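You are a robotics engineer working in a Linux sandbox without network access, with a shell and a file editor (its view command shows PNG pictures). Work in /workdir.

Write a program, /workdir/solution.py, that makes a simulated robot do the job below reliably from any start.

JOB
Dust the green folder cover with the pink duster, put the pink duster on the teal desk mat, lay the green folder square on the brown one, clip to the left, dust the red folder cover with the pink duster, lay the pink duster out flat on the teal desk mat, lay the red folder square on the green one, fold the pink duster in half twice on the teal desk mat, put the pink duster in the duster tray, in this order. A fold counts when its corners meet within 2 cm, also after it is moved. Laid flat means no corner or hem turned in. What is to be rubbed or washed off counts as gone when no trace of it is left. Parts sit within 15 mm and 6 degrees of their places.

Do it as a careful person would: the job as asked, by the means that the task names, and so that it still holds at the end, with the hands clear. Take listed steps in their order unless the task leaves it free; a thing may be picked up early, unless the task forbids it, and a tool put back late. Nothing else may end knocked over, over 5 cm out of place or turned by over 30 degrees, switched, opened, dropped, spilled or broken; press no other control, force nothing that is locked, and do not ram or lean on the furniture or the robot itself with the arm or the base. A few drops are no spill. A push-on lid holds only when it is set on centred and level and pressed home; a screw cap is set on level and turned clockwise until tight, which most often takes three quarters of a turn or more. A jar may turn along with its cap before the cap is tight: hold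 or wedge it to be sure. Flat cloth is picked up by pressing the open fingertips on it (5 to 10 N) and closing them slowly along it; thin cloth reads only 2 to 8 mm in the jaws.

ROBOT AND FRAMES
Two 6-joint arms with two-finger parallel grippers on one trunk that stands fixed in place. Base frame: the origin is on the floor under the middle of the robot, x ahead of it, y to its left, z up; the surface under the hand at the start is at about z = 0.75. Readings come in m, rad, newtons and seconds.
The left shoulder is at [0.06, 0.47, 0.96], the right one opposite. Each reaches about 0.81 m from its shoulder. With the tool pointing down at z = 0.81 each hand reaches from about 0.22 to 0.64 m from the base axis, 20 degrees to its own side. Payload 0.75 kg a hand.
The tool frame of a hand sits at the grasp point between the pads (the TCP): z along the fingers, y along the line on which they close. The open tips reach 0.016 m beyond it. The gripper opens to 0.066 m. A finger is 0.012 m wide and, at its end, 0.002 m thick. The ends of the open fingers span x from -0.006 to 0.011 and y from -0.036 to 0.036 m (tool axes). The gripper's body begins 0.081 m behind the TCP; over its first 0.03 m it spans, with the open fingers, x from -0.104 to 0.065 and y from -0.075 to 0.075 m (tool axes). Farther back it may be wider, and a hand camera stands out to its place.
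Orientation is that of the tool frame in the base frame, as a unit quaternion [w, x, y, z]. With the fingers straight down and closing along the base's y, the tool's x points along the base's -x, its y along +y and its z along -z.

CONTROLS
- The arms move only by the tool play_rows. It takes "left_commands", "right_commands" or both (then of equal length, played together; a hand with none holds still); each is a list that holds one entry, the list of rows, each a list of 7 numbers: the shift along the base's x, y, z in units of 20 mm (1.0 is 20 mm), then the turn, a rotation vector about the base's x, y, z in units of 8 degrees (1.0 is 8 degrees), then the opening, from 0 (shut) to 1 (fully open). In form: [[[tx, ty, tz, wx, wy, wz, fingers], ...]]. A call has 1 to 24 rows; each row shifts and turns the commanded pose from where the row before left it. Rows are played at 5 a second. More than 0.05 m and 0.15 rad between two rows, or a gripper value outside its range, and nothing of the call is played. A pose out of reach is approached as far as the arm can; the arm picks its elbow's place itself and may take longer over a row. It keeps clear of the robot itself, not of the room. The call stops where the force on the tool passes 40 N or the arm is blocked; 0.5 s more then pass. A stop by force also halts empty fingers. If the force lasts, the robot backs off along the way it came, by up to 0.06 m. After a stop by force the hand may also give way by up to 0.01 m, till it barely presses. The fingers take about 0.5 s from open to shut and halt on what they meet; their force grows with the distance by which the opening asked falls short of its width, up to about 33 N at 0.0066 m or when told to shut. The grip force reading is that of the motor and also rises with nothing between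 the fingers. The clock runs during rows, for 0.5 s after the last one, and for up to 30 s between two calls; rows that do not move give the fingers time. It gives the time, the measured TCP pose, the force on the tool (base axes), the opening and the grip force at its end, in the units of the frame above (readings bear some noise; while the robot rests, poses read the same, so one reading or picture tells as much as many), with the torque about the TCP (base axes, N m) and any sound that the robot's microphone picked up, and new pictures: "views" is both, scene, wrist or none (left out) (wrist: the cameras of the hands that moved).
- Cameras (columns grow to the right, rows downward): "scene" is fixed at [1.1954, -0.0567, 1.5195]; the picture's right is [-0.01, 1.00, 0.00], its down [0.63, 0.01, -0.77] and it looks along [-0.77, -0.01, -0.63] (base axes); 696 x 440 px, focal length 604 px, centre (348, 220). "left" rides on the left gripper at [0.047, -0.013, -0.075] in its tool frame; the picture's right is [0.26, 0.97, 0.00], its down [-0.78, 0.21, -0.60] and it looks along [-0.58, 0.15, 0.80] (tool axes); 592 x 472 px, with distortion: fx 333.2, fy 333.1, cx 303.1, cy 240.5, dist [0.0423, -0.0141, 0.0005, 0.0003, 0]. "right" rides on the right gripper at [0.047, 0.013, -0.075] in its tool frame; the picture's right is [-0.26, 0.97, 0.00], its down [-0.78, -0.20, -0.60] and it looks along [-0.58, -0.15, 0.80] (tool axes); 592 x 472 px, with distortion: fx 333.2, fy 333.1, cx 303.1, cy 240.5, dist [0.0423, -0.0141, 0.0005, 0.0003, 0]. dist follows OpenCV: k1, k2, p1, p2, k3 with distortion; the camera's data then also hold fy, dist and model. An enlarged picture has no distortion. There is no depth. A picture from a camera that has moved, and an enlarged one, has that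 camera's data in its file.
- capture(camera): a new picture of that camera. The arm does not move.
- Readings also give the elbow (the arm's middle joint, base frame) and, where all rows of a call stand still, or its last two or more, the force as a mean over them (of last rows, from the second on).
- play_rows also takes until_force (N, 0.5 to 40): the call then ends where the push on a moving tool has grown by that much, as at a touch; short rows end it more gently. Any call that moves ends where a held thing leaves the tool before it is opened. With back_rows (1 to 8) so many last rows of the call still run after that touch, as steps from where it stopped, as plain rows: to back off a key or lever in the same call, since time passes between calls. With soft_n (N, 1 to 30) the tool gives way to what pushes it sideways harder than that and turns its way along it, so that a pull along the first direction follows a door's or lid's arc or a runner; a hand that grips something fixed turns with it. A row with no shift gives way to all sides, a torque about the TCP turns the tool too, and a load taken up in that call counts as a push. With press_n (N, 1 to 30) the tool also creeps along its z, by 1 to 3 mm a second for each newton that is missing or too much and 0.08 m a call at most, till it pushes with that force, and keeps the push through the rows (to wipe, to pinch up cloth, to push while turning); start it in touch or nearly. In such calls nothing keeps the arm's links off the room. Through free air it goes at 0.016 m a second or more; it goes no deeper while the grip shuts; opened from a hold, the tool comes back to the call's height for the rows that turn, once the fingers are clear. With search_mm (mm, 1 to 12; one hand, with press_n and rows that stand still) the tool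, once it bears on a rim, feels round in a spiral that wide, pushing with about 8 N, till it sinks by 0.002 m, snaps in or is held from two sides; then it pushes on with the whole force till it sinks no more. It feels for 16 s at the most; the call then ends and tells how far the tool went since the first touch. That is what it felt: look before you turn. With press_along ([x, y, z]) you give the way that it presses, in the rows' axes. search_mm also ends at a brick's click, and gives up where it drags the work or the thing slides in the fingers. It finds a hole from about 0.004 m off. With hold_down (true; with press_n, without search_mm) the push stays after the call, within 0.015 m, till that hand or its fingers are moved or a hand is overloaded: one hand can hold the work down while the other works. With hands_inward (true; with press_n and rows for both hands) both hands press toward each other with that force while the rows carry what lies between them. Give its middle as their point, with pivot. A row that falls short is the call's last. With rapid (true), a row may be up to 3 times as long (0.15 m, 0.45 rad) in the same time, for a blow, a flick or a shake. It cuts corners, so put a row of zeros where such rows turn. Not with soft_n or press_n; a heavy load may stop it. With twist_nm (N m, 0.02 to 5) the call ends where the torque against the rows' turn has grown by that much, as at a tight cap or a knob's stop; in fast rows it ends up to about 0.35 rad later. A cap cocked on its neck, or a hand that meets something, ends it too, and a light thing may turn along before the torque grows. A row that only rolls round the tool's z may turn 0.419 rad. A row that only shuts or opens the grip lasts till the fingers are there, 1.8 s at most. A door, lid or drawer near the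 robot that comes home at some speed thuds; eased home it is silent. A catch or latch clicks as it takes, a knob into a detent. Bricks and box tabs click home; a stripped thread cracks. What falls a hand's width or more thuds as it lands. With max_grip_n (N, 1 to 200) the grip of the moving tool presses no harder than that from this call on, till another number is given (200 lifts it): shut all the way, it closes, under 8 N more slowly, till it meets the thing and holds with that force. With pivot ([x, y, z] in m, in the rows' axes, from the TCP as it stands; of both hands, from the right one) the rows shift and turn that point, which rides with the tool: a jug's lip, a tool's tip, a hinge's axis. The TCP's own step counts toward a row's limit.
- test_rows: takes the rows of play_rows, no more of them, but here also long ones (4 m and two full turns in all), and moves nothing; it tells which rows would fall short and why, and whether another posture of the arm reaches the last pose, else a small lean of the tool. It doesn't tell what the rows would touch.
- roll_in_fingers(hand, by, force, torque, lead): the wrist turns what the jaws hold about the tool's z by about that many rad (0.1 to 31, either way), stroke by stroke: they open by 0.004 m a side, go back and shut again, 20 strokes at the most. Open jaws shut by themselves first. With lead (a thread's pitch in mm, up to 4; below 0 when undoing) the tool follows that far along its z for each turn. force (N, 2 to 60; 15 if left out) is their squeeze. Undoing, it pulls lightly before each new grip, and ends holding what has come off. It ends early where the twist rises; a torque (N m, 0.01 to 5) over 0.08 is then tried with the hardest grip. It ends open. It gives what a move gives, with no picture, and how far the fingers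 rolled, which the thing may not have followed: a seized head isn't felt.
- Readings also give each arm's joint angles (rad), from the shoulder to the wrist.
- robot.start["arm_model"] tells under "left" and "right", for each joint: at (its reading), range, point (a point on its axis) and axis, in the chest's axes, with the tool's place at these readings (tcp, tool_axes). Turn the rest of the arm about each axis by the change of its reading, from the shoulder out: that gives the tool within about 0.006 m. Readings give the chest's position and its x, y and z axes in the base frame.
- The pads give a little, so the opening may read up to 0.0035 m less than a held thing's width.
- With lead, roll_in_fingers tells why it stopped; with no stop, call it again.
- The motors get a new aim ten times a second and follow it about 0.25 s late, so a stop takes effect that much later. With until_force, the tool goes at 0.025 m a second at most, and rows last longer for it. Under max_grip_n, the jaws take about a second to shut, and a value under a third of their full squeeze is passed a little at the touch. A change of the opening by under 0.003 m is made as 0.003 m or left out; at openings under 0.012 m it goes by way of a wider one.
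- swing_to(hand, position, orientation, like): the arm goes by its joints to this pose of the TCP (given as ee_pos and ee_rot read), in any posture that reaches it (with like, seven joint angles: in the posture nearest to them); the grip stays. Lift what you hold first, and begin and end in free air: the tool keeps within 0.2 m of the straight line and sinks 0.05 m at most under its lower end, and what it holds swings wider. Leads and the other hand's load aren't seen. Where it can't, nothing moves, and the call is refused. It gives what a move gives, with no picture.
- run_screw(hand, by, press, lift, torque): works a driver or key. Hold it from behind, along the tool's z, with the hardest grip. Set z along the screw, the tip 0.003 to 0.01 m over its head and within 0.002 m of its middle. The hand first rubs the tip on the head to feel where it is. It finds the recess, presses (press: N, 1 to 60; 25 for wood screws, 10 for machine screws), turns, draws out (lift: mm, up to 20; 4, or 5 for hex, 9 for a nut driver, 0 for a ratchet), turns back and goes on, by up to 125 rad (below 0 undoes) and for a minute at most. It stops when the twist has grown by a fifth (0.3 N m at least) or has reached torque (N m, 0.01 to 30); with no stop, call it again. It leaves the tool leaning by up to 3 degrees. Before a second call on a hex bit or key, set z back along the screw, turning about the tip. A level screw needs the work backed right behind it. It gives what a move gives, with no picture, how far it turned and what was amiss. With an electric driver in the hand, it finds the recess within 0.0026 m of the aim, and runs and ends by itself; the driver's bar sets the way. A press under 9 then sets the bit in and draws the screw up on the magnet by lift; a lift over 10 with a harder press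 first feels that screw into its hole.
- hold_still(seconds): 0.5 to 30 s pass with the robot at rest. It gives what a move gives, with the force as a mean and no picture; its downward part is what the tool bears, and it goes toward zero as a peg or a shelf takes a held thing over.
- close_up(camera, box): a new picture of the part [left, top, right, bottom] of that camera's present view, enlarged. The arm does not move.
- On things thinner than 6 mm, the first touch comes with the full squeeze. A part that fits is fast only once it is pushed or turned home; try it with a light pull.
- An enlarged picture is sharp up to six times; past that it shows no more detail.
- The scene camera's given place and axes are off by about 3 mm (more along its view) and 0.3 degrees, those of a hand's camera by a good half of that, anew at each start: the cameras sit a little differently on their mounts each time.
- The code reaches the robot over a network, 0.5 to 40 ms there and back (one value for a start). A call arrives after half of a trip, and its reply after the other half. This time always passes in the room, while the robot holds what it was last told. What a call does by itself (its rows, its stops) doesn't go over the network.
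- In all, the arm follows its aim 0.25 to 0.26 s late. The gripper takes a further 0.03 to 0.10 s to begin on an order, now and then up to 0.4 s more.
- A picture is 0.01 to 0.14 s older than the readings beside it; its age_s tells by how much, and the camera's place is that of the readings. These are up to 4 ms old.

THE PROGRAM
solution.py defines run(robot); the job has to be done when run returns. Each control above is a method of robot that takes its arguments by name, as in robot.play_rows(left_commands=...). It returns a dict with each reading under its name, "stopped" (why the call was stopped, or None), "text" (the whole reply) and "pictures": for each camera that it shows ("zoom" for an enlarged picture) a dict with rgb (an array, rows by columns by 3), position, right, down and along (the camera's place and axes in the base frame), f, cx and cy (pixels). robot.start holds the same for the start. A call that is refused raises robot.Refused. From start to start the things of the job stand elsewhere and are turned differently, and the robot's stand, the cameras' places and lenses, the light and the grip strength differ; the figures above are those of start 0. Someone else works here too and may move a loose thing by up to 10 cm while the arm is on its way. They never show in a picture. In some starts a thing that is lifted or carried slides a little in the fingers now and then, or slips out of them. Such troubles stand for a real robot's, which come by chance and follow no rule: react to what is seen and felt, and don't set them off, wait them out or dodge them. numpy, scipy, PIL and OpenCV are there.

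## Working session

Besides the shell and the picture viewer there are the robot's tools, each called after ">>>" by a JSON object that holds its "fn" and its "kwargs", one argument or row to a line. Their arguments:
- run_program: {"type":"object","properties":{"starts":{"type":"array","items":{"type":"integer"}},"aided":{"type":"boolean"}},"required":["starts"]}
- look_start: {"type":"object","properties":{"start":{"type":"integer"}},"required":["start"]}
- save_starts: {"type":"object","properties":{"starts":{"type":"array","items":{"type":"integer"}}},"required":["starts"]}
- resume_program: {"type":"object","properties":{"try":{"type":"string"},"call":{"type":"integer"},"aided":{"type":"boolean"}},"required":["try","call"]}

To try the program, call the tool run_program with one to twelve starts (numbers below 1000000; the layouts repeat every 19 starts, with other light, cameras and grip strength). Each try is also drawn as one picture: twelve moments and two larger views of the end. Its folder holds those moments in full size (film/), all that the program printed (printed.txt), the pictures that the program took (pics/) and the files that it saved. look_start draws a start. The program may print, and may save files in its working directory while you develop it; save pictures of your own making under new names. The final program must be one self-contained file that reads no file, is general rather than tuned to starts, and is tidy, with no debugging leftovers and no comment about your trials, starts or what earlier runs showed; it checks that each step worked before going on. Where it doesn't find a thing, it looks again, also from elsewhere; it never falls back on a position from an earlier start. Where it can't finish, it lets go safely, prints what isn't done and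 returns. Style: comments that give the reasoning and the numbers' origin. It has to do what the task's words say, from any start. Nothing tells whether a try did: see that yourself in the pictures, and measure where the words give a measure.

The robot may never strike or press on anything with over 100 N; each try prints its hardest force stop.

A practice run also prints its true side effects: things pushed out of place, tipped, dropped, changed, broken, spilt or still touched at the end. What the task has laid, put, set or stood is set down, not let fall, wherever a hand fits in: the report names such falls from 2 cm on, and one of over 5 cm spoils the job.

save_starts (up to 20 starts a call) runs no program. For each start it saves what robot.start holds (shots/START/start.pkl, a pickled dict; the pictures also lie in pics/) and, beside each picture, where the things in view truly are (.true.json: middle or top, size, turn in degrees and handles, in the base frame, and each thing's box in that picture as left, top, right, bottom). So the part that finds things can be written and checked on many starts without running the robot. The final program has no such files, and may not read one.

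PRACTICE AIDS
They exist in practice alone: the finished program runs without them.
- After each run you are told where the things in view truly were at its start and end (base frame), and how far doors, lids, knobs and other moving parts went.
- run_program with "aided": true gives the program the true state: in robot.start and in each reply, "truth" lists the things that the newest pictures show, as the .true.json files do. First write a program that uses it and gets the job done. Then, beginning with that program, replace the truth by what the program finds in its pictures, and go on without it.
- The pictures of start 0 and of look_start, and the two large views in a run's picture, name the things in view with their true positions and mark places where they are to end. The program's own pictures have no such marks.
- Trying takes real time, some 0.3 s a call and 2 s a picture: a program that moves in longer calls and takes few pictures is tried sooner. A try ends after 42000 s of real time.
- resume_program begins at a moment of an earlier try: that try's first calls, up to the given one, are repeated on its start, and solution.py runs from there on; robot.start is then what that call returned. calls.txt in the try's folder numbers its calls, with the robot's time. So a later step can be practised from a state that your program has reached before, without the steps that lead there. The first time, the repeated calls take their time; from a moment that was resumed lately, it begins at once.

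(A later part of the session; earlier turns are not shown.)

>>> {"fn": "run_program", "kwargs": {
  "starts": [6005,6006,6008,6009,6011,6013,6017,6014,6016,6019,6020,6021],
  "aided": true
}}

```text
start 6005: the program ran to its end; ended at 385 s after 328 calls; force stops 1, the hardest at 40 N; side effects: none; picture: runs/023_start6005/film.png
truly, at the start (base frame, m): pink duster middle [0.489, -0.089, 0.759], its own corners [[0.357, 0.059, 0.758], [0.351, -0.233, 0.757], [0.62, -0.237, 0.757], [0.625, 0.041, 0.757]], 98% lying open; green folder cover middle [0.44, 0.258, 0.812], turned to -0.0 degrees (shut 0.0, open 182.0); teal desk mat top [0.489, -0.089, 0.754], turned -91.0 degrees; green folder middle [0.444, 0.271, 0.806], turned -86.0 degrees; red folder cover middle [0.439, 0.286, 0.798], turned to -0.0 degrees (shut 0.0, open 182.0); red folder middle [0.443, 0.299, 0.792], turned -87.0 degrees; teal desk mat middle [0.489, -0.089, 0.752], turned -91.0 degrees; stationery drawer middle [0.414, 0.0, 0.637], slid to 0.0 (shut 0.0, open 0.27)
truly, at the end (base frame, m): pink duster middle [0.407, 0.297, 0.767], its own corners [[0.369, 0.205, 0.766], [0.36, 0.221, 0.762], [0.351, 0.222, 0.757], [0.363, 0.219, 0.778]], 27% lying open; green folder cover middle [0.476, -0.44, 0.791], turned to -0.0 degrees (shut 0.0, open 182.0); teal desk mat top [0.489, -0.089, 0.754], turned -91.0 degrees; green folder middle [0.48, -0.427, 0.785], turned -89.0 degrees; red folder cover middle [0.479, -0.444, 0.805], turned to -0.0 degrees (shut 0.0, open 182.0); red folder middle [0.483, -0.43, 0.799], turned -89.0 degrees; dust tray top [0.445, 0.281, 0.754], turned -88.0 degrees; duster tray middle [0.445, 0.281, 0.767], turned -88.0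 degrees; brown folder middle [0.48, -0.425, 0.771], turned -89.0 degrees; teal desk mat middle [0.489, -0.089, 0.752], turned -91.0 degrees; grey folder middle [0.48, -0.425, 0.757], turned -90.0 degrees
truly, parts that move: green folder cover turns from 0 (shut) to 182 (open) degrees: -0 at the start, -0 to 1.3 on the way, -0 at the end; red folder cover turns from 0 (shut) to 182 (open) degrees: -0 at the start, -0 to 0.2 on the way, -0 at the end; stationery drawer slides from 0 (shut) to 270 (open) mm: 0 at the start, 0 to 0 on the way, 0 at the end; brown folder cover turns from 0 (shut) to 182 (open) degrees: -0 at the start, -0 to -0 on the way, -0 at the end; grey folder cover turns from 0 (shut) to 182 (open) degrees: -0 at the start, -0 to -0 on the way, -0 at the end; cleaning drawer slides from 0 (shut) to 270 (open) mm: 0 at the start, 0 to 0 on the way, 0 at the end
Could not put the duster in the tray: stopped in row 3 (left hand): the force on the tool passed its limit at 40 N (the readings are from after the stop); the commanded pose is now the measured one
Could not put the duster in the tray: the folded duster is not where it was laid
Could not put the duster in the tray: the folded duster is not where it was laid
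Not done: put the duster in the tray.

start 6006: the program ran to its end; ended at 688 s after 523 calls; force stops 0; side effects: none; picture: runs/023_start6006/film.png
truly, at the start (base frame, m): pink duster middle [0.48, -0.085, 0.759], its own corners [[0.346, 0.06, 0.758], [0.345, -0.232, 0.757], [0.614, -0.23, 0.757], [0.614, 0.048, 0.757]], 98% lying open; green folder cover middle [0.458, 0.258, 0.812], turned to -0.0 degrees (shut 0.0, open 182.0); teal desk mat top [0.48, -0.085, 0.754], turned -90.0 degrees; green folder middle [0.463, 0.272, 0.806], turned -89.0 degrees; red folder cover middle [0.458, 0.286, 0.798], turned to -0.0 degrees (shut 0.0, open 182.0); red folder middle [0.463, 0.3, 0.792], turned -90.0 degrees; teal desk mat middle [0.48, -0.085, 0.752], turned -90.0 degrees; duster tray middle [0.463, 0.284, 0.767], turned -90.0 degrees
truly, at the end (base frame, m): pink duster middle [0.465, -0.083, 0.769], its own corners [[0.574, -0.008, 0.757], [0.379, -0.081, 0.757], [0.35, -0.23, 0.762], [0.448, -0.08, 0.757]], 40% lying open; green folder cover middle [0.474, -0.442, 0.791], turned to -0.0 degrees (shut 0.0, open 182.0); teal desk mat top [0.48, -0.086, 0.754], turned -90.0 degrees; green folder middle [0.478, -0.428, 0.785], turned -90.0 degrees; red folder cover middle [0.476, -0.446, 0.805], turned to -0.0 degrees (shut 0.0, open 182.0); red folder middle [0.481, -0.432, 0.799], turned -90.0 degrees; dust tray top [0.464, 0.279, 0.754], turned -91.0 degrees; duster tray middle [0.464, 0.279, 0.767], turned -91.0 degrees
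truly, parts that move: green folder cover turns from 0 (shut) to 182 (open) degrees: -0 at the start, -0 to 1.1 on the way, -0 at the end; red folder cover turns from 0 (shut) to 182 (open) degrees: -0 at the start, -0 to -0 on the way, -0 at the end; brown folder cover turns from 0 (shut) to 182 (open) degrees: -0 at the start, -0 to -0 on the way, -0 at the end; grey folder cover turns from 0 (shut) to 182 (open) degrees: -0 at the start, -0 to -0 on the way, -0 at the end; stationery drawer slides from 0 (shut) to 270 (open) mm: 0 at the start, 0 to 0 on the way, 0 at the end
Could not fold the duster twice: the duster's corners do not meet
Could not fold the duster twice: the duster's corners could not be picked up
Could not fold the duster twice: what was held slipped out of the fingers
Not done: fold the duster twice; put the duster in the tray.

start 6008: the program ran to its end; ended at 651 s after 515 calls; force stops 0; side effects: none; picture: runs/023_start6008/film.png
truly, at the start (base frame, m): pink duster middle [0.43, -0.185, 0.759], its own corners [[0.296, -0.04, 0.758], [0.295, -0.332, 0.757], [0.564, -0.33, 0.757], [0.564, -0.052, 0.757]], 98% lying open; green folder cover middle [0.381, 0.138, 0.812], turned to -0.0 degrees (shut 0.0, open 182.0); teal desk mat top [0.43, -0.185, 0.754], turned -90.0 degrees; green folder middle [0.386, 0.152, 0.806], turned -92.0 degrees; red folder cover middle [0.382, 0.166, 0.798], turned to -0.0 degrees (shut 0.0, open 182.0); red folder middle [0.387, 0.18, 0.792], turned -93.0 degrees; teal desk mat middle [0.43, -0.185, 0.752], turned -90.0 degrees; duster tray middle [0.387, 0.164, 0.767], turned -93.0 degrees
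truly, at the end (base frame, m): pink duster middle [0.378, -0.226, 0.762], its own corners [[0.351, -0.318, 0.757], [0.525, -0.118, 0.757], [0.379, -0.168, 0.757], [0.216, -0.32, 0.753]], 72% lying open; teal desk mat top [0.43, -0.185, 0.754], turned -90.0 degrees; green folder middle [0.435, -0.522, 0.785], turned -90.0 degrees; red folder cover middle [0.432, -0.534, 0.805], turned to -0.0 degrees (shut 0.0, open 182.0); red folder middle [0.437, -0.52, 0.799], turned -90.0 degrees; dust tray top [0.387, 0.173, 0.754], turned -95.0 degrees; duster tray middle [0.387, 0.173, 0.767], turned -95.0 degrees; teal desk mat middle [0.43, -0.185, 0.752], turned -90.0 degrees
truly, parts that move: green folder cover turns from 0 (shut) to 182 (open) degrees: -0 at the start, -0 to 1.5 on the way, -0 at the end; red folder cover turns from 0 (shut) to 182 (open) degrees: -0 at the start, -0 to 2 on the way, -0 at the end; stationery drawer slides from 0 (shut) to 270 (open) mm: 0 at the start, 0 to 0 on the way, 0 at the end; brown folder cover turns from 0 (shut) to 182 (open) degrees: -0 at the start, -0 to -0 on the way, -0 at the end; grey folder cover turns from 0 (shut) to 182 (open) degrees: -0 at the start, -0 to -0 on the way, -0 at the end; cleaning drawer slides from 0 (shut) to 270 (open) mm: 0 at the start, 0 to 0 on the way, 0 at the end
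Could not fold the duster twice: the duster's corners do not meet
Could not fold the duster twice: the duster's corners could not be picked up
Could not fold the duster twice: stopped in row 5 (right hand): the arm was blocked (arm near the robot's body); the commanded pose is now the measured one
Not done: fold the duster twice; put the duster in the tray.

start 6009: the program ran to its end; ended at 652 s after 514 calls; force stops 0; side effects: none; picture: runs/023_start6009/film.png
truly, at the start (base frame, m): pink duster middle [0.47, -0.14, 0.759], its own corners [[0.334, 0.003, 0.758], [0.337, -0.288, 0.757], [0.606, -0.283, 0.757], [0.602, -0.005, 0.757]], 99% lying open; green folder cover middle [0.395, 0.174, 0.812], turned to -0.0 degrees (shut 0.0, open 182.0); teal desk mat top [0.47, -0.14, 0.754], turned -89.0 degrees; green folder middle [0.399, 0.188, 0.806], turned -90.0 degrees; red folder cover middle [0.395, 0.202, 0.798], turned to -0.0 degrees (shut 0.0, open 182.0); red folder middle [0.4, 0.216, 0.792], turned -91.0 degrees; dust tray top [0.4, 0.2, 0.754], turned -91.0 degrees; teal desk mat middle [0.47, -0.14, 0.752], turned -89.0 degrees; duster tray middle [0.4, 0.2, 0.767], turned -91.0 degrees; index card middle [0.66, 0.27, 0.751], turned -87.0 degrees
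truly, at the end (base frame, m): pink duster middle [0.43, -0.119, 0.766], its own corners [[0.405, -0.176, 0.757], [0.456, -0.078, 0.76], [0.436, -0.095, 0.757], [0.347, -0.278, 0.761]], 51% lying open; green folder cover middle [0.421, -0.485, 0.791], turned to -0.0 degrees (shut 0.0, open 182.0); teal desk mat top [0.47, -0.14, 0.754], turned -89.0 degrees; green folder middle [0.426, -0.472, 0.785], turned -91.0 degrees; red folder cover middle [0.418, -0.484, 0.805], turned to -0.0 degrees (shut 0.0, open 182.0); red folder middle [0.423, -0.471, 0.799], turned -93.0 degrees; dust tray top [0.399, 0.2, 0.754], turned -93.0 degrees; duster tray middle [0.399, 0.2, 0.767], turned -93.0 degrees; teal desk mat middle [0.47, -0.14, 0.752], turned -89.0 degrees
truly, parts that move: green folder cover turns from 0 (shut) to 182 (open) degrees: -0 at the start, -0 to 0.4 on the way, -0 at the end; red folder cover turns from 0 (shut) to 182 (open) degrees: -0 at the start, -0 to 0.4 on the way, -0 at the end; brown folder cover turns from 0 (shut) to 182 (open) degrees: -0 at the start, -0 to -0 on the way, -0 at the end; grey folder cover turns from 0 (shut) to 182 (open) degrees: -0 at the start, -0 to -0 on the way, -0 at the end; stationery drawer slides from 0 (shut) to 270 (open) mm: 0 at the start, 0 to 0 on the way, 0 at the end
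Could not fold the duster twice: the duster's corners do not meet
Could not fold the duster twice: the duster's corners could not be picked up
Could not fold the duster twice: the duster's corners could not be picked up
Not done: fold the duster twice; put the duster in the tray.

start 6011: the program ran to its end; ended at 429 s after 398 calls; force stops 0; side effects: none; picture: runs/023_start6011/film.png
truly, at the start (base frame, m): pink duster middle [0.48, -0.085, 0.759], its own corners [[0.346, 0.06, 0.758], [0.345, -0.232, 0.757], [0.614, -0.231, 0.757], [0.614, 0.047, 0.757]], 98% lying open; green folder cover middle [0.454, 0.238, 0.812], turned to -0.0 degrees (shut 0.0, open 182.0); teal desk mat top [0.48, -0.085, 0.754], turned -90.0 degrees; green folder middle [0.458, 0.252, 0.806], turned -89.0 degrees; red folder cover middle [0.454, 0.266, 0.798], turned to -0.0 degrees (shut 0.0, open 182.0); red folder middle [0.458, 0.28, 0.792], turned -90.0 degrees; teal desk mat middle [0.48, -0.085, 0.752], turned -90.0 degrees; duster tray middle [0.458, 0.264, 0.767], turned -90.0 degrees; brown folder middle [0.48, -0.425, 0.771], turned -89.0 degrees
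truly, at the end (base frame, m): pink duster middle [0.422, 0.273, 0.767], its own corners [[0.36, 0.196, 0.768], [0.368, 0.197, 0.76], [0.358, 0.205, 0.758], [0.357, 0.21, 0.775]], 26% lying open; green folder cover middle [0.464, -0.438, 0.791], turned to -0.0 degrees (shut 0.0, open 182.0); teal desk mat top [0.48, -0.085, 0.754], turned -90.0 degrees; green folder middle [0.468, -0.425, 0.785], turned -89.0 degrees; red folder cover middle [0.456, -0.439, 0.805], turned to -0.0 degrees (shut 0.0, open 182.0); red folder middle [0.461, -0.426, 0.799], turned -92.0 degrees; dust tray top [0.458, 0.268, 0.754], turned -91.0 degrees; duster tray middle [0.458, 0.268, 0.767], turned -91.0 degrees; teal desk mat middle [0.48, -0.085, 0.752], turned -90.0 degrees
truly, parts that move: green folder cover turns from 0 (shut) to 182 (open) degrees: -0 at the start, -0 to -0 on the way, -0 at the end; red folder cover turns from 0 (shut) to 182 (open) degrees: -0 at the start, -0 to -0 on the way, -0 at the end; stationery drawer slides from 0 (shut) to 270 (open) mm: 0 at the start, 0 to 0 on the way, 0 at the end; brown folder cover turns from 0 (shut) to 182 (open) degrees: -0 at the start, -0 to -0 on the way, -0 at the end; grey folder cover turns from 0 (shut) to 182 (open) degrees: -0 at the start, -0 to -0 on the way, -0 at the end; cleaning drawer slides from 0 (shut) to 270 (open) mm: 0 at the start, 0 to 0 on the way, 0 at the end; black-spined folder cover turns from 0 (shut) to 182 (open) degrees: -0 at the start, -0 to -0 on the way, -0 at the end
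Done.

start 6013: the program ran to its end; ended at 607 s after 557 calls; force stops 0; side effects: none; picture: runs/023_start6013/film.png
truly, at the start (base frame, m): pink duster middle [0.449, -0.194, 0.759], its own corners [[0.31, -0.054, 0.758], [0.319, -0.345, 0.757], [0.588, -0.335, 0.757], [0.578, -0.057, 0.757]], 98% lying open; green folder cover middle [0.447, 0.15, 0.812], turned to -0.0 degrees (shut 0.0, open 182.0); teal desk mat top [0.449, -0.194, 0.754], turned -88.0 degrees; green folder middle [0.451, 0.164, 0.806], turned -85.0 degrees; red folder cover middle [0.445, 0.178, 0.798], turned to -0.0 degrees (shut 0.0, open 182.0); red folder middle [0.448, 0.192, 0.792], turned -86.0 degrees; teal desk mat middle [0.449, -0.194, 0.752], turned -88.0 degrees; index card middle [0.66, 0.22, 0.751], turned -87.0 degrees
truly, at the end (base frame, m): pink duster middle [0.356, -0.098, 0.768], its own corners [[0.302, -0.166, 0.775], [0.317, -0.183, 0.757], [0.302, -0.173, 0.761], [0.297, -0.159, 0.784]], 25% lying open; teal desk mat top [0.449, -0.194, 0.754], turned -88.0 degrees; green folder middle [0.423, -0.522, 0.785], turned -90.0 degrees; red folder cover middle [0.422, -0.534, 0.805], turned to -0.0 degrees (shut 0.0, open 182.0); red folder middle [0.426, -0.521, 0.799], turned -90.0 degrees; dust tray top [0.447, 0.184, 0.754], turned -88.0 degrees; duster tray middle [0.447, 0.184, 0.767], turned -88.0 degrees; teal desk mat middle [0.449, -0.194, 0.752], turned -88.0 degrees
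truly, parts that move: green folder cover turns from 0 (shut) to 182 (open) degrees: -0 at the start, -0 to 2.4 on the way, -0 at the end; red folder cover turns from 0 (shut) to 182 (open) degrees: -0 at the start, -0 to 1.9 on the way, -0 at the end; brown folder cover turns from 0 (shut) to 182 (open) degrees: -0 at the start, -0 to -0 on the way, -0 at the end; grey folder cover turns from 0 (shut) to 182 (open) degrees: -0 at the start, -0 to -0 on the way, -0 at the end; black-spined folder cover turns from 0 (shut) to 182 (open) degrees: -0 at the start, -0 to -0 on the way, -0 at the end; yellow folder cover turns from 0 (shut) to 182 (open) degrees: -0 at the start, -0 to -0 on the way, -0 at the end; stationery drawer slides from 0 (shut) to 270 (open) mm: 0 at the start, 0 to 0 on the way, 0 at the end
Could not fold the duster twice: the duster's corners do not meet
Could not fold the duster twice: the duster's corners could not be picked up
Could not fold the duster twice: the duster's corners could not be picked up
Not done: fold the duster twice; put the duster in the tray.

start 6017: the program ran to its end; ended at 673 s after 593 calls; force stops 0; side effects: none; picture: runs/023_start6017/film.png
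truly, at the start (base frame, m): pink duster middle [0.555, -0.09, 0.759], its own corners [[0.417, 0.052, 0.758], [0.425, -0.24, 0.757], [0.694, -0.231, 0.757], [0.685, 0.047, 0.757]], 98% lying open; green folder cover middle [0.494, 0.242, 0.812], turned to -0.0 degrees (shut 0.0, open 182.0); teal desk mat top [0.556, -0.089, 0.754], turned -88.0 degrees; green folder middle [0.499, 0.256, 0.806], turned -90.0 degrees; red folder cover middle [0.494, 0.27, 0.798], turned to -0.0 degrees (shut 0.0, open 182.0); red folder middle [0.499, 0.284, 0.792], turned -91.0 degrees; duster tray middle [0.499, 0.268, 0.767], turned -91.0 degrees; teal desk mat middle [0.556, -0.089, 0.752], turned -88.0 degrees; stationery drawer middle [0.464, 0.0, 0.637], slid to 0.0 (shut 0.0, open 0.27)
truly, at the end (base frame, m): pink duster middle [0.514, -0.068, 0.766], its own corners [[0.524, -0.111, 0.757], [0.589, -0.056, 0.76], [0.476, -0.115, 0.762], [0.391, -0.195, 0.757]], 52% lying open; green folder cover middle [0.523, -0.439, 0.791], turned to -0.0 degrees (shut 0.0, open 182.0); teal desk mat top [0.556, -0.09, 0.754], turned -88.0 degrees; green folder middle [0.528, -0.426, 0.785], turned -90.0 degrees; red folder cover middle [0.523, -0.443, 0.805], turned to -0.0 degrees (shut 0.0, open 182.0); red folder middle [0.528, -0.429, 0.799], turned -90.0 degrees; dust tray top [0.498, 0.266, 0.754], turned -93.0 degrees; duster tray middle [0.498, 0.266, 0.767], turned -93.0 degrees
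truly, parts that move: green folder cover turns from 0 (shut) to 182 (open) degrees: -0 at the start, -0 to 0.7 on the way, -0 at the end; red folder cover turns from 0 (shut) to 182 (open) degrees: -0 at the start, -0 to -0 on the way, -0 at the end; stationery drawer slides from 0 (shut) to 270 (open) mm: 0 at the start, 0 to 0 on the way, 0 at the end; brown folder cover turns from 0 (shut) to 182 (open) degrees: -0 at the start, -0 to -0 on the way, -0 at the end; grey folder cover turns from 0 (shut) to 182 (open) degrees: -0 at the start, -0 to -0 on the way, -0 at the end
Could not fold the duster twice: the duster's corners do not meet
Could not fold the duster twice: the duster's corners could not be picked up
Could not fold the duster twice: the duster's corners could not be picked up
Not done: fold the duster twice; put the duster in the tray.

start 6014: the program ran to its end; ended at 488 s after 392 calls; force stops 0; side effects: none; picture: runs/023_start6014/film.png
truly, at the start (base frame, m): pink duster middle [0.444, -0.244, 0.759], its own corners [[0.304, -0.104, 0.758], [0.316, -0.396, 0.757], [0.585, -0.383, 0.757], [0.572, -0.105, 0.757]], 99% lying open; green folder cover middle [0.381, 0.088, 0.812], turned to -0.0 degrees (shut 0.0, open 182.0); teal desk mat top [0.444, -0.243, 0.754], turned -88.0 degrees; green folder middle [0.385, 0.102, 0.806], turned -89.0 degrees; red folder cover middle [0.381, 0.116, 0.798], turned to -0.0 degrees (shut 0.0, open 182.0); red folder middle [0.385, 0.13, 0.792], turned -90.0 degrees; teal desk mat middle [0.444, -0.243, 0.752], turned -88.0 degrees; duster tray middle [0.385, 0.114, 0.767], turned -90.0 degrees; index card middle [0.66, 0.17, 0.751], turned -87.0 degrees
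truly, at the end (base frame, m): pink duster middle [0.349, 0.091, 0.768], its own corners [[0.274, 0.035, 0.776], [0.282, 0.022, 0.77], [0.284, 0.023, 0.764], [0.274, 0.05, 0.776]], 26% lying open; green folder cover middle [0.428, -0.59, 0.791], turned to -0.0 degrees (shut 0.0, open 182.0); teal desk mat top [0.444, -0.243, 0.754], turned -87.0 degrees; green folder middle [0.432, -0.576, 0.785], turned -89.0 degrees; red folder cover middle [0.427, -0.592, 0.805], turned to -0.0 degrees (shut 0.0, open 182.0); red folder middle [0.432, -0.578, 0.799], turned -88.0 degrees; dust tray top [0.384, 0.124, 0.754], turned -93.0 degrees; duster tray middle [0.384, 0.124, 0.767], turned -93.0 degrees; teal desk mat middle [0.444, -0.243, 0.752], turned -87.0 degrees; stationery drawer middle [0.364, -0.15, 0.637], slid to 0.0 (shut 0.0, open 0.27)
truly, parts that move: green folder cover turns from 0 (shut) to 182 (open) degrees: -0 at the start, -0 to 1.5 on the way, -0 at the end; red folder cover turns from 0 (shut) to 182 (open) degrees: -0 at the start, -0 to 1.4 on the way, -0 at the end; brown folder cover turns from 0 (shut) to 182 (open) degrees: -0 at the start, -0 to -0 on the way, -0 at the end; grey folder cover turns from 0 (shut) to 182 (open) degrees: -0 at the start, -0 to -0 on the way, -0 at the end; black-spined folder cover turns from 0 (shut) to 182 (open) degrees: -0 at the start, -0 to -0 on the way, -0 at the end; yellow folder cover turns from 0 (shut) to 182 (open) degrees: -0 at the start, -0 to -0 on the way, -0 at the end; cleaning drawer slides from 0 (shut) to 270 (open) mm: 0 at the start, 0 to 0 on the way, 0 at the end; stationery drawer slides from 0 (shut) to 270 (open) mm: 0 at the start, 0 to 0 on the way, 0 at the end
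Could not fold the duster twice: test
Done.

start 6016: the program ran to its end; ended at 400 s after 347 calls; force stops 0; side effects: none; picture: runs/023_start6016/film.png
truly, at the start (base frame, m): pink duster middle [0.484, -0.095, 0.759], its own corners [[0.355, 0.055, 0.758], [0.344, -0.237, 0.757], [0.613, -0.245, 0.757], [0.622, 0.033, 0.757]], 99% lying open; green folder cover middle [0.477, 0.244, 0.812], turned to -0.0 degrees (shut 0.0, open 182.0); teal desk mat top [0.484, -0.095, 0.754], turned -92.0 degrees; green folder middle [0.481, 0.257, 0.806], turned -88.0 degrees; red folder cover middle [0.476, 0.272, 0.798], turned to -0.0 degrees (shut 0.0, open 182.0); red folder middle [0.481, 0.285, 0.792], turned -89.0 degrees; duster tray middle [0.481, 0.27, 0.767], turned -89.0 degrees; teal desk mat middle [0.484, -0.095, 0.752], turned -92.0 degrees; stationery drawer middle [0.414, 0.0, 0.637], slid to 0.0 (shut 0.0, open 0.27); index card middle [0.71, 0.32, 0.751], turned -87.0 degrees
truly, at the end (base frame, m): pink duster middle [0.426, 0.278, 0.766], its own corners [[0.356, 0.219, 0.769], [0.357, 0.204, 0.759], [0.356, 0.216, 0.757], [0.367, 0.218, 0.775]], 26% lying open; green folder cover middle [0.47, -0.444, 0.791], turned to -0.0 degrees (shut 0.0, open 182.0); teal desk mat top [0.483, -0.102, 0.754], turned -91.0 degrees; green folder middle [0.475, -0.43, 0.785], turned -89.0 degrees; red folder cover middle [0.472, -0.448, 0.805], turned to -0.0 degrees (shut 0.0, open 182.0); red folder middle [0.477, -0.434, 0.799], turned -91.0 degrees; dust tray top [0.482, 0.264, 0.754], turned -92.0 degrees; duster tray middle [0.482, 0.264, 0.767], turned -92.0 degrees; teal desk mat middle [0.483, -0.102, 0.752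], turned -91.0 degrees
truly, parts that move: green folder cover turns from 0 (shut) to 182 (open) degrees: -0 at the start, -0 to 1 on the way, -0 at the end; red folder cover turns from 0 (shut) to 182 (open) degrees: -0 at the start, -0 to 1.4 on the way, -0 at the end; stationery drawer slides from 0 (shut) to 270 (open) mm: 0 at the start, 0 to 0 on the way, 0 at the end; brown folder cover turns from 0 (shut) to 182 (open) degrees: -0 at the start, -0 to -0 on the way, -0 at the end; grey folder cover turns from 0 (shut) to 182 (open) degrees: -0 at the start, -0 to -0 on the way, -0 at the end; cleaning drawer slides from 0 (shut) to 270 (open) mm: 0 at the start, 0 to 0 on the way, 0 at the end; black-spined folder cover turns from 0 (shut) to 182 (open) degrees: -0 at the start, -0 to -0 on the way, -0 at the end
Could not fold the duster twice: test
Done.

start 6019: the program ran to its end; ended at 464 s after 376 calls; force stops 0; side effects: none; picture: runs/023_start6019/film.png
truly, at the start (base frame, m): pink duster middle [0.48, -0.135, 0.759], its own corners [[0.346, 0.01, 0.758], [0.345, -0.282, 0.757], [0.614, -0.281, 0.757], [0.614, -0.003, 0.757]], 98% lying open; green folder cover middle [0.435, 0.212, 0.812], turned to -0.0 degrees (shut 0.0, open 182.0); teal desk mat top [0.48, -0.135, 0.754], turned -90.0 degrees; green folder middle [0.439, 0.226, 0.806], turned -88.0 degrees; red folder cover middle [0.434, 0.24, 0.798], turned to -0.0 degrees (shut 0.0, open 182.0); red folder middle [0.438, 0.254, 0.792], turned -89.0 degrees; teal desk mat middle [0.48, -0.135, 0.752], turned -90.0 degrees
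truly, at the end (base frame, m): pink duster middle [0.375, -0.098, 0.766], its own corners [[0.476, -0.086, 0.757], [0.368, -0.232, 0.774], [0.443, -0.168, 0.758], [0.382, 0.097, 0.753]], 43% lying open; green folder cover middle [0.478, -0.493, 0.791], turned to -0.0 degrees (shut 0.0, open 182.0); teal desk mat top [0.48, -0.135, 0.754], turned -90.0 degrees; green folder middle [0.483, -0.48, 0.785], turned -90.0 degrees; red folder cover middle [0.476, -0.498, 0.805], turned to -0.0 degrees (shut 0.0, open 182.0); red folder middle [0.481, -0.484, 0.799], turned -89.0 degrees; dust tray top [0.439, 0.249, 0.754], turned -90.0 degrees; duster tray middle [0.439, 0.249, 0.767], turned -90.0 degrees; teal desk mat middle [0.48, -0.135, 0.752], turned -90.0 degrees
truly, parts that move: green folder cover turns from 0 (shut) to 182 (open) degrees: -0 at the start, -0 to 0.3 on the way, -0 at the end; red folder cover turns from 0 (shut) to 182 (open) degrees: -0 at the start, -0 to 0.7 on the way, -0 at the end; stationery drawer slides from 0 (shut) to 270 (open) mm: 0 at the start, 0 to 0 on the way, 0 at the end; brown folder cover turns from 0 (shut) to 182 (open) degrees: -0 at the start, -0 to -0 on the way, -0 at the end; grey folder cover turns from 0 (shut) to 182 (open) degrees: -0 at the start, -0 to -0 on the way, -0 at the end; cleaning drawer slides from 0 (shut) to 270 (open) mm: 0 at the start, 0 to 0 on the way, 0 at the end; black-spined folder cover turns from 0 (shut) to 182 (open) degrees: -0 at the start, -0 to -0 on the way, -0 at the end
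Could not fold the duster twice: test
Could not fold the duster twice: the duster's corners could not be picked up
Could not fold the duster twice: the duster's corners could not be picked up
Not done: fold the duster twice; put the duster in the tray.

start 6020: the program ran to its end; ended at 605 s after 505 calls; force stops 0; side effects: none; picture: runs/023_start6020/film.png
truly, at the start (base frame, m): pink duster middle [0.479, -0.088, 0.759], its own corners [[0.344, 0.056, 0.758], [0.346, -0.236, 0.757], [0.615, -0.231, 0.757], [0.612, 0.047, 0.757]], 100% lying open; green folder cover middle [0.419, 0.259, 0.812], turned to -0.0 degrees (shut 0.0, open 182.0); teal desk mat top [0.479, -0.087, 0.754], turned -89.0 degrees; green folder middle [0.424, 0.273, 0.806], turned -89.0 degrees; red folder cover middle [0.419, 0.287, 0.798], turned to -0.0 degrees (shut 0.0, open 182.0); red folder middle [0.424, 0.301, 0.792], turned -90.0 degrees; dust tray top [0.424, 0.285, 0.754], turned -90.0 degrees; duster tray middle [0.424, 0.285, 0.767], turned -90.0 degrees; teal desk mat middle [0.479, -0.087, 0.752], turned -89.0 degrees; index card middle [0.66, 0.32, 0.751], turned -87.0 degrees
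truly, at the end (base frame, m): pink duster middle [0.468, -0.104, 0.768], its own corners [[0.343, -0.237, 0.764], [0.473, -0.083, 0.756], [0.563, -0.041, 0.757], [0.384, -0.11, 0.756]], 40% lying open; teal desk mat top [0.479, -0.087, 0.754], turned -89.0 degrees; green folder middle [0.433, -0.431, 0.785], turned -90.0 degrees; red folder cover middle [0.431, -0.444, 0.805], turned to -0.0 degrees (shut 0.0, open 182.0); red folder middle [0.435, -0.431, 0.799], turned -89.0 degrees; dust tray top [0.425, 0.296, 0.754], turned -93.0 degrees; duster tray middle [0.425, 0.296, 0.767], turned -93.0 degrees; brown folder middle [0.43, -0.425, 0.771], turned -89.0 degrees; grey folder middle [0.43, -0.425, 0.757], turned -90.0 degrees; grey folder cover middle [0.425, -0.439, 0.763], turned to -0.0 degrees (shut 0.0, open 182.0); teal desk mat middle [0.479, -0.087, 0.752], turned -89.0 degrees
truly, parts that move: green folder cover turns from 0 (shut) to 182 (open) degrees: -0 at the start, -0 to 0.2 on the way, -0 at the end; red folder cover turns from 0 (shut) to 182 (open) degrees: -0 at the start, -0 to 1.2 on the way, -0 at the end; brown folder cover turns from 0 (shut) to 182 (open) degrees: -0 at the start, -0 to -0 on the way, -0 at the end; grey folder cover turns from 0 (shut) to 182 (open) degrees: -0 at the start, -0 to -0 on the way, -0 at the end
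Could not fold the duster twice: test
Could not fold the duster twice: the duster's corners could not be picked up
Could not fold the duster twice: the duster's corners could not be picked up
Not done: fold the duster twice; put the duster in the tray.

start 6021: the program ran to its end; ended at 721 s after 600 calls; force stops 1, the hardest at 48 N; side effects: none; picture: runs/023_start6021/film.png
truly, at the start (base frame, m): pink duster middle [0.502, -0.092, 0.759], its own corners [[0.37, 0.055, 0.758], [0.365, -0.237, 0.757], [0.634, -0.239, 0.757], [0.638, 0.039, 0.757]], 98% lying open; green folder cover middle [0.486, 0.248, 0.812], turned to -0.0 degrees (shut 0.0, open 182.0); teal desk mat top [0.502, -0.092, 0.754], turned -91.0 degrees; green folder middle [0.491, 0.262, 0.806], turned -90.0 degrees; red folder cover middle [0.487, 0.276, 0.798], turned to -0.0 degrees (shut 0.0, open 182.0); red folder middle [0.492, 0.29, 0.792], turned -91.0 degrees; teal desk mat middle [0.502, -0.092, 0.752], turned -91.0 degrees; duster tray middle [0.491, 0.274, 0.767], turned -91.0 degrees
truly, at the end (base frame, m): pink duster middle [0.442, -0.069, 0.761], its own corners [[0.593, -0.126, 0.76], [0.431, 0.122, 0.753], [0.511, -0.017, 0.757], [0.364, -0.252, 0.757]], 65% lying open; teal desk mat top [0.501, -0.097, 0.754], turned -90.0 degrees; green folder middle [0.477, -0.426, 0.785], turned -89.0 degrees; red folder cover middle [0.477, -0.442, 0.805], turned to -0.0 degrees (shut 0.0, open 182.0); red folder middle [0.481, -0.428, 0.799], turned -89.0 degrees; dust tray top [0.491, 0.259, 0.754], turned -96.0 degrees; duster tray middle [0.491, 0.259, 0.767], turned -96.0 degrees; brown folder middle [0.48, -0.425, 0.771], turned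 -89.0 degrees; teal desk mat middle [0.501, -0.097, 0.752], turned -90.0 degrees; brown folder cover middle [0.476, -0.439, 0.777], turned to -0.0 degrees (shut 0.0, open 182.0); grey folder middle [0.48, -0.425, 0.757], turned -90.0 degrees; grey folder cover middle [0.475, -0.439, 0.763], turned to -0.0 degrees (shut 0.0, open 182.0)
truly, parts that move: green folder cover turns from 0 (shut) to 182 (open) degrees: -0 at the start, -0 to 0.8 on the way, -0 at the end; red folder cover turns from 0 (shut) to 182 (open) degrees: -0 at the start, -0 to 1.3 on the way, -0 at the end; brown folder cover turns from 0 (shut) to 182 (open) degrees: -0 at the start, -0 to -0 on the way, -0 at the end; grey folder cover turns from 0 (shut) to 182 (open) degrees: -0 at the start, -0 to -0 on the way, -0 at the end; stationery drawer slides from 0 (shut) to 270 (open) mm: 0 at the start, 0 to 0 on the way, 0 at the end
Could not fold the duster twice: test
Could not fold the duster twice: the duster's corners could not be picked up
Could not fold the duster twice: stopped in row 4 (right hand): the force on the tool passed its limit at 48 N (the readings are from after the stop); the commanded pose is now the measured one
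Not done: fold the duster twice; put the duster in the tray.
```

```bash
cd /workdir; for s in 6005 6006 6008 6009 6011 6013 6017; do echo == $s; sed -n '/### fold the duster twice/,$p' runs/023_start$s/trace.txt | awk '/^### fold/{n++} n==1' | grep "^# variant\|^# off lifted\|^# gap\|^# seen" | sed 's/across.*//' | tr '\n' ';' | cut -c1-600; echo; done; python dev/foldsum.py 023 fold1,inspect,end | grep -v "run_path" | cut -c1-90
```

```text
== 6005
# off lifted left [13 -3 32] w 2.4;# off lifted right [14 4 40] w 2.4;# off lifted left [10 0 30] w 2.4;# off lifted right [9 -1 43] w 2.4;# off lifted right [0 -35 17] w 4.6;# seen [-9 17] ;# gap seen 24;# off lifted right [-10 37 29] w 5.8;# seen [-2 -8] ;# gap seen 18;# off lifted left [14 -32 22] w 10.6;

== 6006
# off lifted left [8 2 29] w 3.0;# off lifted right [1 -2 39] w 3.0;# off lifted right [2 -35 19] w 4.6;# seen [-6 2] ;# gap seen 11;# off lifted right [-9 32 32] w 9.7;# seen [3 4] ;# off lifted right [-9 32 32] w 7.8;# seen [0 2] ;# off lifted right [-9 33 32] w 9.5;# seen [5 6] ;

== 6008
# off lifted left [6 4 29] w 2.7;# off lifted right [3 -2 51] w 3.0;# off lifted left [3 1 29] w 3.0;# off lifted right [7 -2 48] w 2.4;# off lifted right [-8 -36 27] w 4.3;# seen [-7 11] ;# gap seen 18;# off lifted right [3 40 41] w 7.8;# seen [9 4] ;# off lifted right [2 37 40] w 10.3;# seen [2 0] ;# off lifted right [3 34 41] w 9.5;# seen [3 -3] ;

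== 6009
# off lifted left [5 5 30] w 2.6;# off lifted right [3 1 45] w 3.0;# off lifted left [3 4 30] w 2.6;# off lifted right [7 2 43] w 2.6;# off lifted right [-4 -35 26] w 4.6;# seen [8 8] ;# gap seen 18;# off lifted right [-5 37 34] w 9.2;# seen [4 1] ;# off lifted right [-4 38 33] w 8.9;# seen [5 1] ;# off lifted right [-3 36 32] w 7.3;# seen [-7 15] ;

== 6011
# off lifted left [3 9 34] w 3.3;# off lifted right [4 -5 39] w 3.0;# off lifted left [2 7 33] w 3.3;# off lifted right [7 -5 37] w 2.6;# off lifted right [2 -36 19] w 4.6;# seen [7 0] ;# gap seen 15;# off lifted right [-10 31 30] w 6.9;# seen [-1 8] ;# off lifted right [-7 27 31] w 8.6;# seen [2 -8] ;# off lifted right [-13 32 32] w 6.6;# seen [-8 0] ;# gap seen 13;# off lifted left [16 -27 28] w 9.2;

== 6013
# off lifted left [4 5 29] w 3.5;# off lifted right [2 -3 43] w 3.2;# off lifted left [9 -6 42] w 2.4;# off lifted right [10 3 42] w 2.8;# off lifted right [-8 -39 22] w 4.6;# seen [-7 14] ;# gap seen 21;# off lifted right [1 37 35] w 8.8;# seen [3 7] ;# off lifted right [-1 36 34] w 13.3;# seen [1 2] ;# off lifted right [0 34 32] w 9.1;# seen [7 5] ;

== 6017
# off lifted left [11 -2 32] w 2.3;# off lifted right [13 4 36] w 2.3;# off lifted left [11 -4 43] w 2.3;# off lifted right [12 -1 34] w 2.9;# off lifted right [5 -32 19] w 4.4;# seen [1 5] ;# gap seen 11;# off lifted right [-10 30 26] w 7.8;# seen [1 2] ;# off lifted right [-11 28 24] w 7.8;# seen [1 2] ;# off lifted right [-10 27 24] w 7.5;# seen [1 1] ;

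6005 1 yaw 17
  fold1    L top-bot  -5 -15 R top-bot   0 -11
  inspect  c1   1 -10 c0   0  17 c3  -1  30 gap 40 z 3 13 19  c2  -7   1
  inspect  c1   3  -8 c0  10 -24 c3   6  -1 gap 26 z 2 7 39  c2  -5   1
6006 2 yaw 17
  fold1    L top-bot -10  -9 R top-bot  -5  -7
  inspect  c1  -2  -4 c0  -2  -8 c3   5   7 gap 16 z 5 12 22  c2  -2   9
  inspect  c1   1  -2 c0  -1  -5 c3  -3  10 gap 15 z 5 12 22  c2   3  11
  inspect  c1  -2  -4 c0  -3  -2 c3  -5  13 gap 17 z 5 13 20  c2   2  11
  inspect  c1   5  -2 c0   3   1 c3  -5  17 gap 22 z 5 13 20  c2   2  11
6008 4 yaw 3
  fold1    L top-bot  -5 -12 R top-bot  -3 -11
  inspect  c1  -2  -5 c0  -5  -2 c3   0   8 gap 13 z 5 14 20  c2   0  10
  inspect  c1   2  -4 c0   7   1 c3   1  13 gap 17 z 5 12 18  c2   1  10
  inspect  c1   7  -6 c0   9   1 c3   2  15 gap 22 z -1 10 15  c2   2  10
  inspect  c1  10  -6 c0  15  -4 c3   4  12 gap 19 z -1 9 14  c2   3  11
6009 5 yaw 12
  fold1    L top-bot  -5 -10 R top-bot  -5  -7
  inspect  c1   1  -2 c0   5   1 c3   5  13 gap 16 z 6 12 19  c2   2   3
  inspect  c1   4  -4 c0  11   3 c3   3  19 gap 23 z 4 13 15  c2   2   4
  inspect  c1  10  -4 c0  16   5 c3   6  21 gap 26 z 3 13 14  c2   3   3
  inspect  c1  13  -5 c0  27   4 c3  11  20 gap 27 z 1 10 10  c2   3   3
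6011 7 yaw 19
  fold1    L top-bot   0 -12 R top-bot  -5  -6
  inspect  c1  -2  -3 c0   7  -7 c3   4  12 gap 19 z 5 11 18  c2  -1   7
  inspect  c1   5  -5 c0   8  -1 c3   3  16 gap 21 z 3 11 17  c2  -2   7
  inspect  c1   9  -7 c0  11  -8 c3   4   8 gap 18 z 1 10 16  c2  -1   8
  inspect  c1  12  -9 c0   4 -11 c3  -6   2 gap 21 z 2 9 16  c2  -1   8
  end      c1  10  -8 c0   2  -9 c3  -1   5 gap 17 z 2 10 17 
6013 9 yaw 4
  fold1    L top-bot   0 -16 R top-bot  -5 -11
  inspect  c1  -5 -11 c0 -10   0 c3  -8   4 gap 15 z 3 12 19  c2   4  14
  inspect  c1  -1 -13 c0  -9   1 c3 -13   6 gap 22 z 0 12 21  c2   7  20
  inspect  c1   1 -15 c0  -6   3 c3 -11  10 gap 28 z -2 14 18  c2   9  18
  inspect  c1  13 -10 c0   1   7 c3  -6  13 gap 30 z -4 15 24  c2   9  18
6014 10 yaw 4
  fold1    L top-bot  -3 -14 R top-bot   0 -10
  fold1    L top-bot  -6 -10 R top-bot  -1  -9
  inspect  c1   1  -7 c0  -6   0 c3  -1   5 gap 12 z 2 16 21  c2   0   7
  end      c1  -2  -1 c0 -10  12 c3 -10  27 gap 29 z 6 12 12 
6016 12 yaw 14
  fold1    L top-bot  -3 -13 R top-bot  -1 -12
  fold1    L top-bot -12 -13 R top-bot  -3 -12
  inspect  c1  -2 -11 c0  -2   0 c3  11   2 gap 18 z 3 13 18  c2  -1   9
  end      c1   1 -12 c0   0   3 c3  11   2 gap 17 z 2 12 18 
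6017 13 yaw 21
  fold1    L top-bot  -8 -11 R top-bot  -2 -10
  inspect  c1   0  -9 c0   2  -6 c3   6   2 gap 12 z 1 14 22  c2  -2  11
  inspect  c1   7  -8 c0   5  -3 c3   3   7 gap 16 z -2 12 21  c2  -1  10
  inspect  c1  10  -8 c0   7  -1 c3   4   9 gap 18 z -2 13 20  c2  -1  10
  inspect  c1  13  -8 c0  11   1 c3   5  11 gap 21 z -2 13 20  c2  -1  10
6019 15 yaw 0
6020 16 yaw 0
6021 17 yaw 17
  fold1    L top-bot  -7 -10 R top-bot  -4  -6
  inspect  c1  -2  -4 c0  -1   1 c3   5   6 gap 13 z 4 16 21  c2  -2   6
```

```bash
cd /workdir && sed -n '/^# hem /,/^# gap seen/p' runs/023_start6005/trace.txt | head -40 | cut -c1-150; echo; sed -n '/### put the duster in the tray/,$p' runs/023_start6005/trace.txt | grep "^into_tray\|^let_go\|^## \|^# " | head -30 | cut -c1-150; ls runs/023_start6005 | tr '\n' ' '
```

```text
# hem 3.8 0.95
## look2 [[326 -8 765] [413 -287 761] [410 -276 759] [326 8 758]] 0.53 0.775 
pinch:896 t=288.1 r [377 18 808] e=[-1 -2 -3] ln=23 F=[-9 -15 0] w=42.2 g=0  
# off low right [-1 -2 47] w 42.2
## low [[326 -8 765] [413 -287 761] [410 -276 759] [326 8 758]] 0.53 0.775 
pinch:898 t=289.3 r [379 25 787] e=[0 3 2] ln=22 F=[0 2 2] w=42.2 g=0  
pinch:899 t=290.6 r [377 19 762] e=[-1 2 0] ln=22 F=[-2 -4 2] w=42.2 g=0  
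# off down right [-1 -1 2] w 42.2
## down [[326 -9 765] [413 -287 761] [410 -276 759] [326 8 758]] 0.53 0.775 
pinch:904 t=293.4 r [379 2 756] e=[-10 21 -6] ln=22 F=[2 13 9] w=5.0 g=26  
# off shut right [1 -18 -4] w 5.0
## shut [[331 -10 773] [413 -287 761] [410 -276 759] [339 3 776]] 0.5 0.779 
pinch:909 t=294.7 r [377 -15 777] e=[-5 -6 -24] ln=22 F=[0 0 -5] w=4.6 g=24  
# off lifted right [0 -35 17] w 4.6
## lifted [[330 -25 791] [413 -287 761] [410 -276 759] [339 -13 794]] 0.47 0.798 
second_fol:1251 t=296.2 r [360 65 862] e=[-3 -4 -29] ln=16 F=[0 2 -4] w=4.3 g=24  
## dragged [[310 29 868] [387 -209 762] [384 -201 759] [316 39 870]] 0.45 0.872 
# err dragged [2 3] [1 16]
lay_over:1283 t=298.8 r [383 -130 836] e=[-2 2 -12] ln=25 F=[7 6 -3] w=4.3 g=24  
# hem2 17.8 0.21
# hem2 -4.2 0.94
## over2 [[323 -146 836] [386 -207 762] [383 -198 759] [329 -139 843]] 0.3 0.851 gap=89
# err target [7 1] [4 10]
lay_over:1293 t=301.6 r [424 -114 812] e=[1 5 -2] ln=26 F=[0 1 3] w=4.3 g=24  
lay_over:1294 t=302.7 r [429 -140 791] e=[1 5 -2] ln=27 F=[2 2 3] w=4.3 g=24  
lay_over:1295 t=303.6 r [427 -141 778] e=[0 4 -1] ln=27 F=[0 1 4] w=4.3 g=24  
# off placed right [-2 -1 0] w 4.3
## placed [[380 -179 776] [386 -207 762] [383 -198 759] [378 -166 782]] 0.29 0.804 gap=42
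let_go:917 t=305.7 r [430 -168 862] e=[-5 0 -17] ln=25 F=[1 0 -5] w=48.5 g=0  
top_corner:1304 t=307.2 r [351 -179 866] e=[1 -2 -4] ln=1 F=[-6 -5 0] w=65.5 g=0  
# cal right 62 [0 0 0] [-0.7 -1.8 -1.6]
## inspect [[378 -182 771] [387 -207 761] [383 -198 758] [373 -170 777]] 0.29 0.788 gap=40
# seen [-9 17] across [-0.29   0.957] corner [390 -197]
# gap seen 24

## find from_scene pale [438 284 785] 1.8 0.88
# cal left 68 [-5 0 0] [ 0.5  0.5 -0.7]
# spine 6 0.92
## spine [[401 -217 764] [390 -204 759] [385 -197 757] [391 -196 796]] 0.27 0.797 gap=26
# off low left [-2 6 39] w 49.9
## low [[401 -217 764] [390 -204 759] [385 -197 757] [391 -196 796]] 0.27 0.797 gap=26
# off down left [0 0 2] w 49.9
## down [[401 -217 764] [390 -204 759] [385 -197 757] [391 -196 796]] 0.27 0.797 gap=26
# off shut left [14 -31 0] w 11.0
## shut [[401 -222 757] [391 -208 757] [385 -197 757] [392 -210 783]] 0.23 0.793 gap=30
# off lifted left [14 -32 22] w 10.6
## lifted [[401 -223 757] [391 -208 757] [385 -197 757] [392 -210 783]] 0.23 0.813 gap=31
# moved? pale [0 0 0] 0.88
into_tray:1370 t=344.4 l [399 164 829] e=[-3 1 -1] ln=20 F=[7 -6 -5] w=10.3 g=24  
## wall [[364 56 757] [357 74 758] [350 80 757] [356 68 770]] 0.2 0.858 gap=28
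## wall tray[446 276 767]2/0
# moved? pale [0 1 0] 0.59
# tray moved? False
into_tray:1376 t=347.1 l [397 273 807] e=[-1 -2 12] ln=35 F=[0 -1 1] w=10.1 g=23  
## in1 [[361 166 774] [356 184 762] [347 186 757] [355 178 778]] 0.23 0.829 gap=24
## in1 tray[446 276 767]2/0
into_tray:1379 t=348.4 l [400 292 776] e=[0 -3 12] ln=35 F=[1 -2 4] w=10.1 g=23  
into_tray:1379 t=349.8 l [396 328 771] e=[-1 -4 7] ln=35 F=[6 -3 -2] w=10.3 g=23  
## in [[369 202 766] [360 218 762] [352 219 757] [363 217 778]] 0.26 0.791 gap=24
## in tray[446 276 767]2/0
let_go:917 t=350.9 l [395 334 773] e=[0 0 0] ln=35 F=[-2 2 2] w=22.3 g=1  stopped in row 3 (left hand): the force on the tool passed its limit at 40 N
let_go_saf:1683 t=352.8 l [390 333 822] e=[-4 0 -8] ln=34 F=[-2 0 -6] w=29.5 g=0  
let_go_saf:1683 t=354.8 r [168 -215 1086] e=[2 2 4] ln=1 F=[-4 -4 -5] w=66.0 g=0  
## find from_scene pale [438 289 785] 1.2 0.89
# cal left 62 [0 1 0] [-0.1 -0.2 -0. ]
calls.txt film film.png pics printed.txt solution.py trace.txt v001_slid_scene.pkl v001_slid_scene.png v002_slid_scene.pkl v002_slid_scene.png v003_V1_right.pkl v003_V1_right.png v004_V2_right.pkl v004_V2_right.png v005_tab_scene.pkl v005_tab_scene.png v006_raised_scene.pkl v006_raised_scene.png v007_carried_scene.pkl v007_carried_scene.png v008_lowered_scene.pkl v008_lowered_scene.png v009_square_scene.pkl v009_square_scene.png v010_square_scene.pkl v010_square_scene.png v011_slid_scene.pkl v011_slid_scene.png v012_slid_scene.pkl v012_slid_scene.png v013_slid_scene.pkl v013_slid_scene.png v014_V1_right.pkl v014_V1_right.png v015_V2_right.pkl v015_V2_right.png v016_tab_scene.pkl v016_tab_scene.png v017_raised_scene.pkl v017_raised_scene.png v018_carried_scene.pkl v018_carried_scene.png v019_lowered_scene.pkl v019_lowered_scene.png v020_square_scene.pkl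 v020_square_scene.png v021_square_scene.pkl v021_square_scene.png v022_laid_scene.pkl v022_laid_scene.png v023_wrist_left.pkl v023_wrist_left.png v024_wrist_right.pkl v024_wrist_right.png v025_laid_scene.pkl v025_laid_scene.png v026_wrist_left.pkl v026_wrist_left.png v027_wrist_right.pkl v027_wrist_right.png v028_bottom_left.pkl v028_bottom_left.png v029_bottom_right.pkl v029_bottom_right.png v030_fold1_left.pkl v030_fold1_left.png v031_fold1_right.pkl v031_fold1_right.png v032_strip_scene.pkl v032_strip_scene.png v033_rehearse_right.pkl v033_rehearse_right.png v034_look2_right.pkl v034_look2_right.png v035_low_right.pkl v035_low_right.png v036_dragged_scene.pkl v036_dragged_scene.png v037_over2_right.pkl v037_over2_right.png v038_inspectA_right.pkl v038_inspectA_right.png v039_low_right.pkl v039_low_right.png v040_over2_right.pkl v040_over2_right.png v041_inspectA_right.pkl v041_inspectA_right.png v042_fold2_scene.pkl v042_fold2_scene.png v043_spine_left.pkl v043_spine_left.png v044_low_left.pkl v044_low_left.png v045_wall_scene.pkl v045_wall_scene.png v046_spine_left.pkl v046_spine_left.png v047_spine_left.pkl v047_spine_left.png 
```

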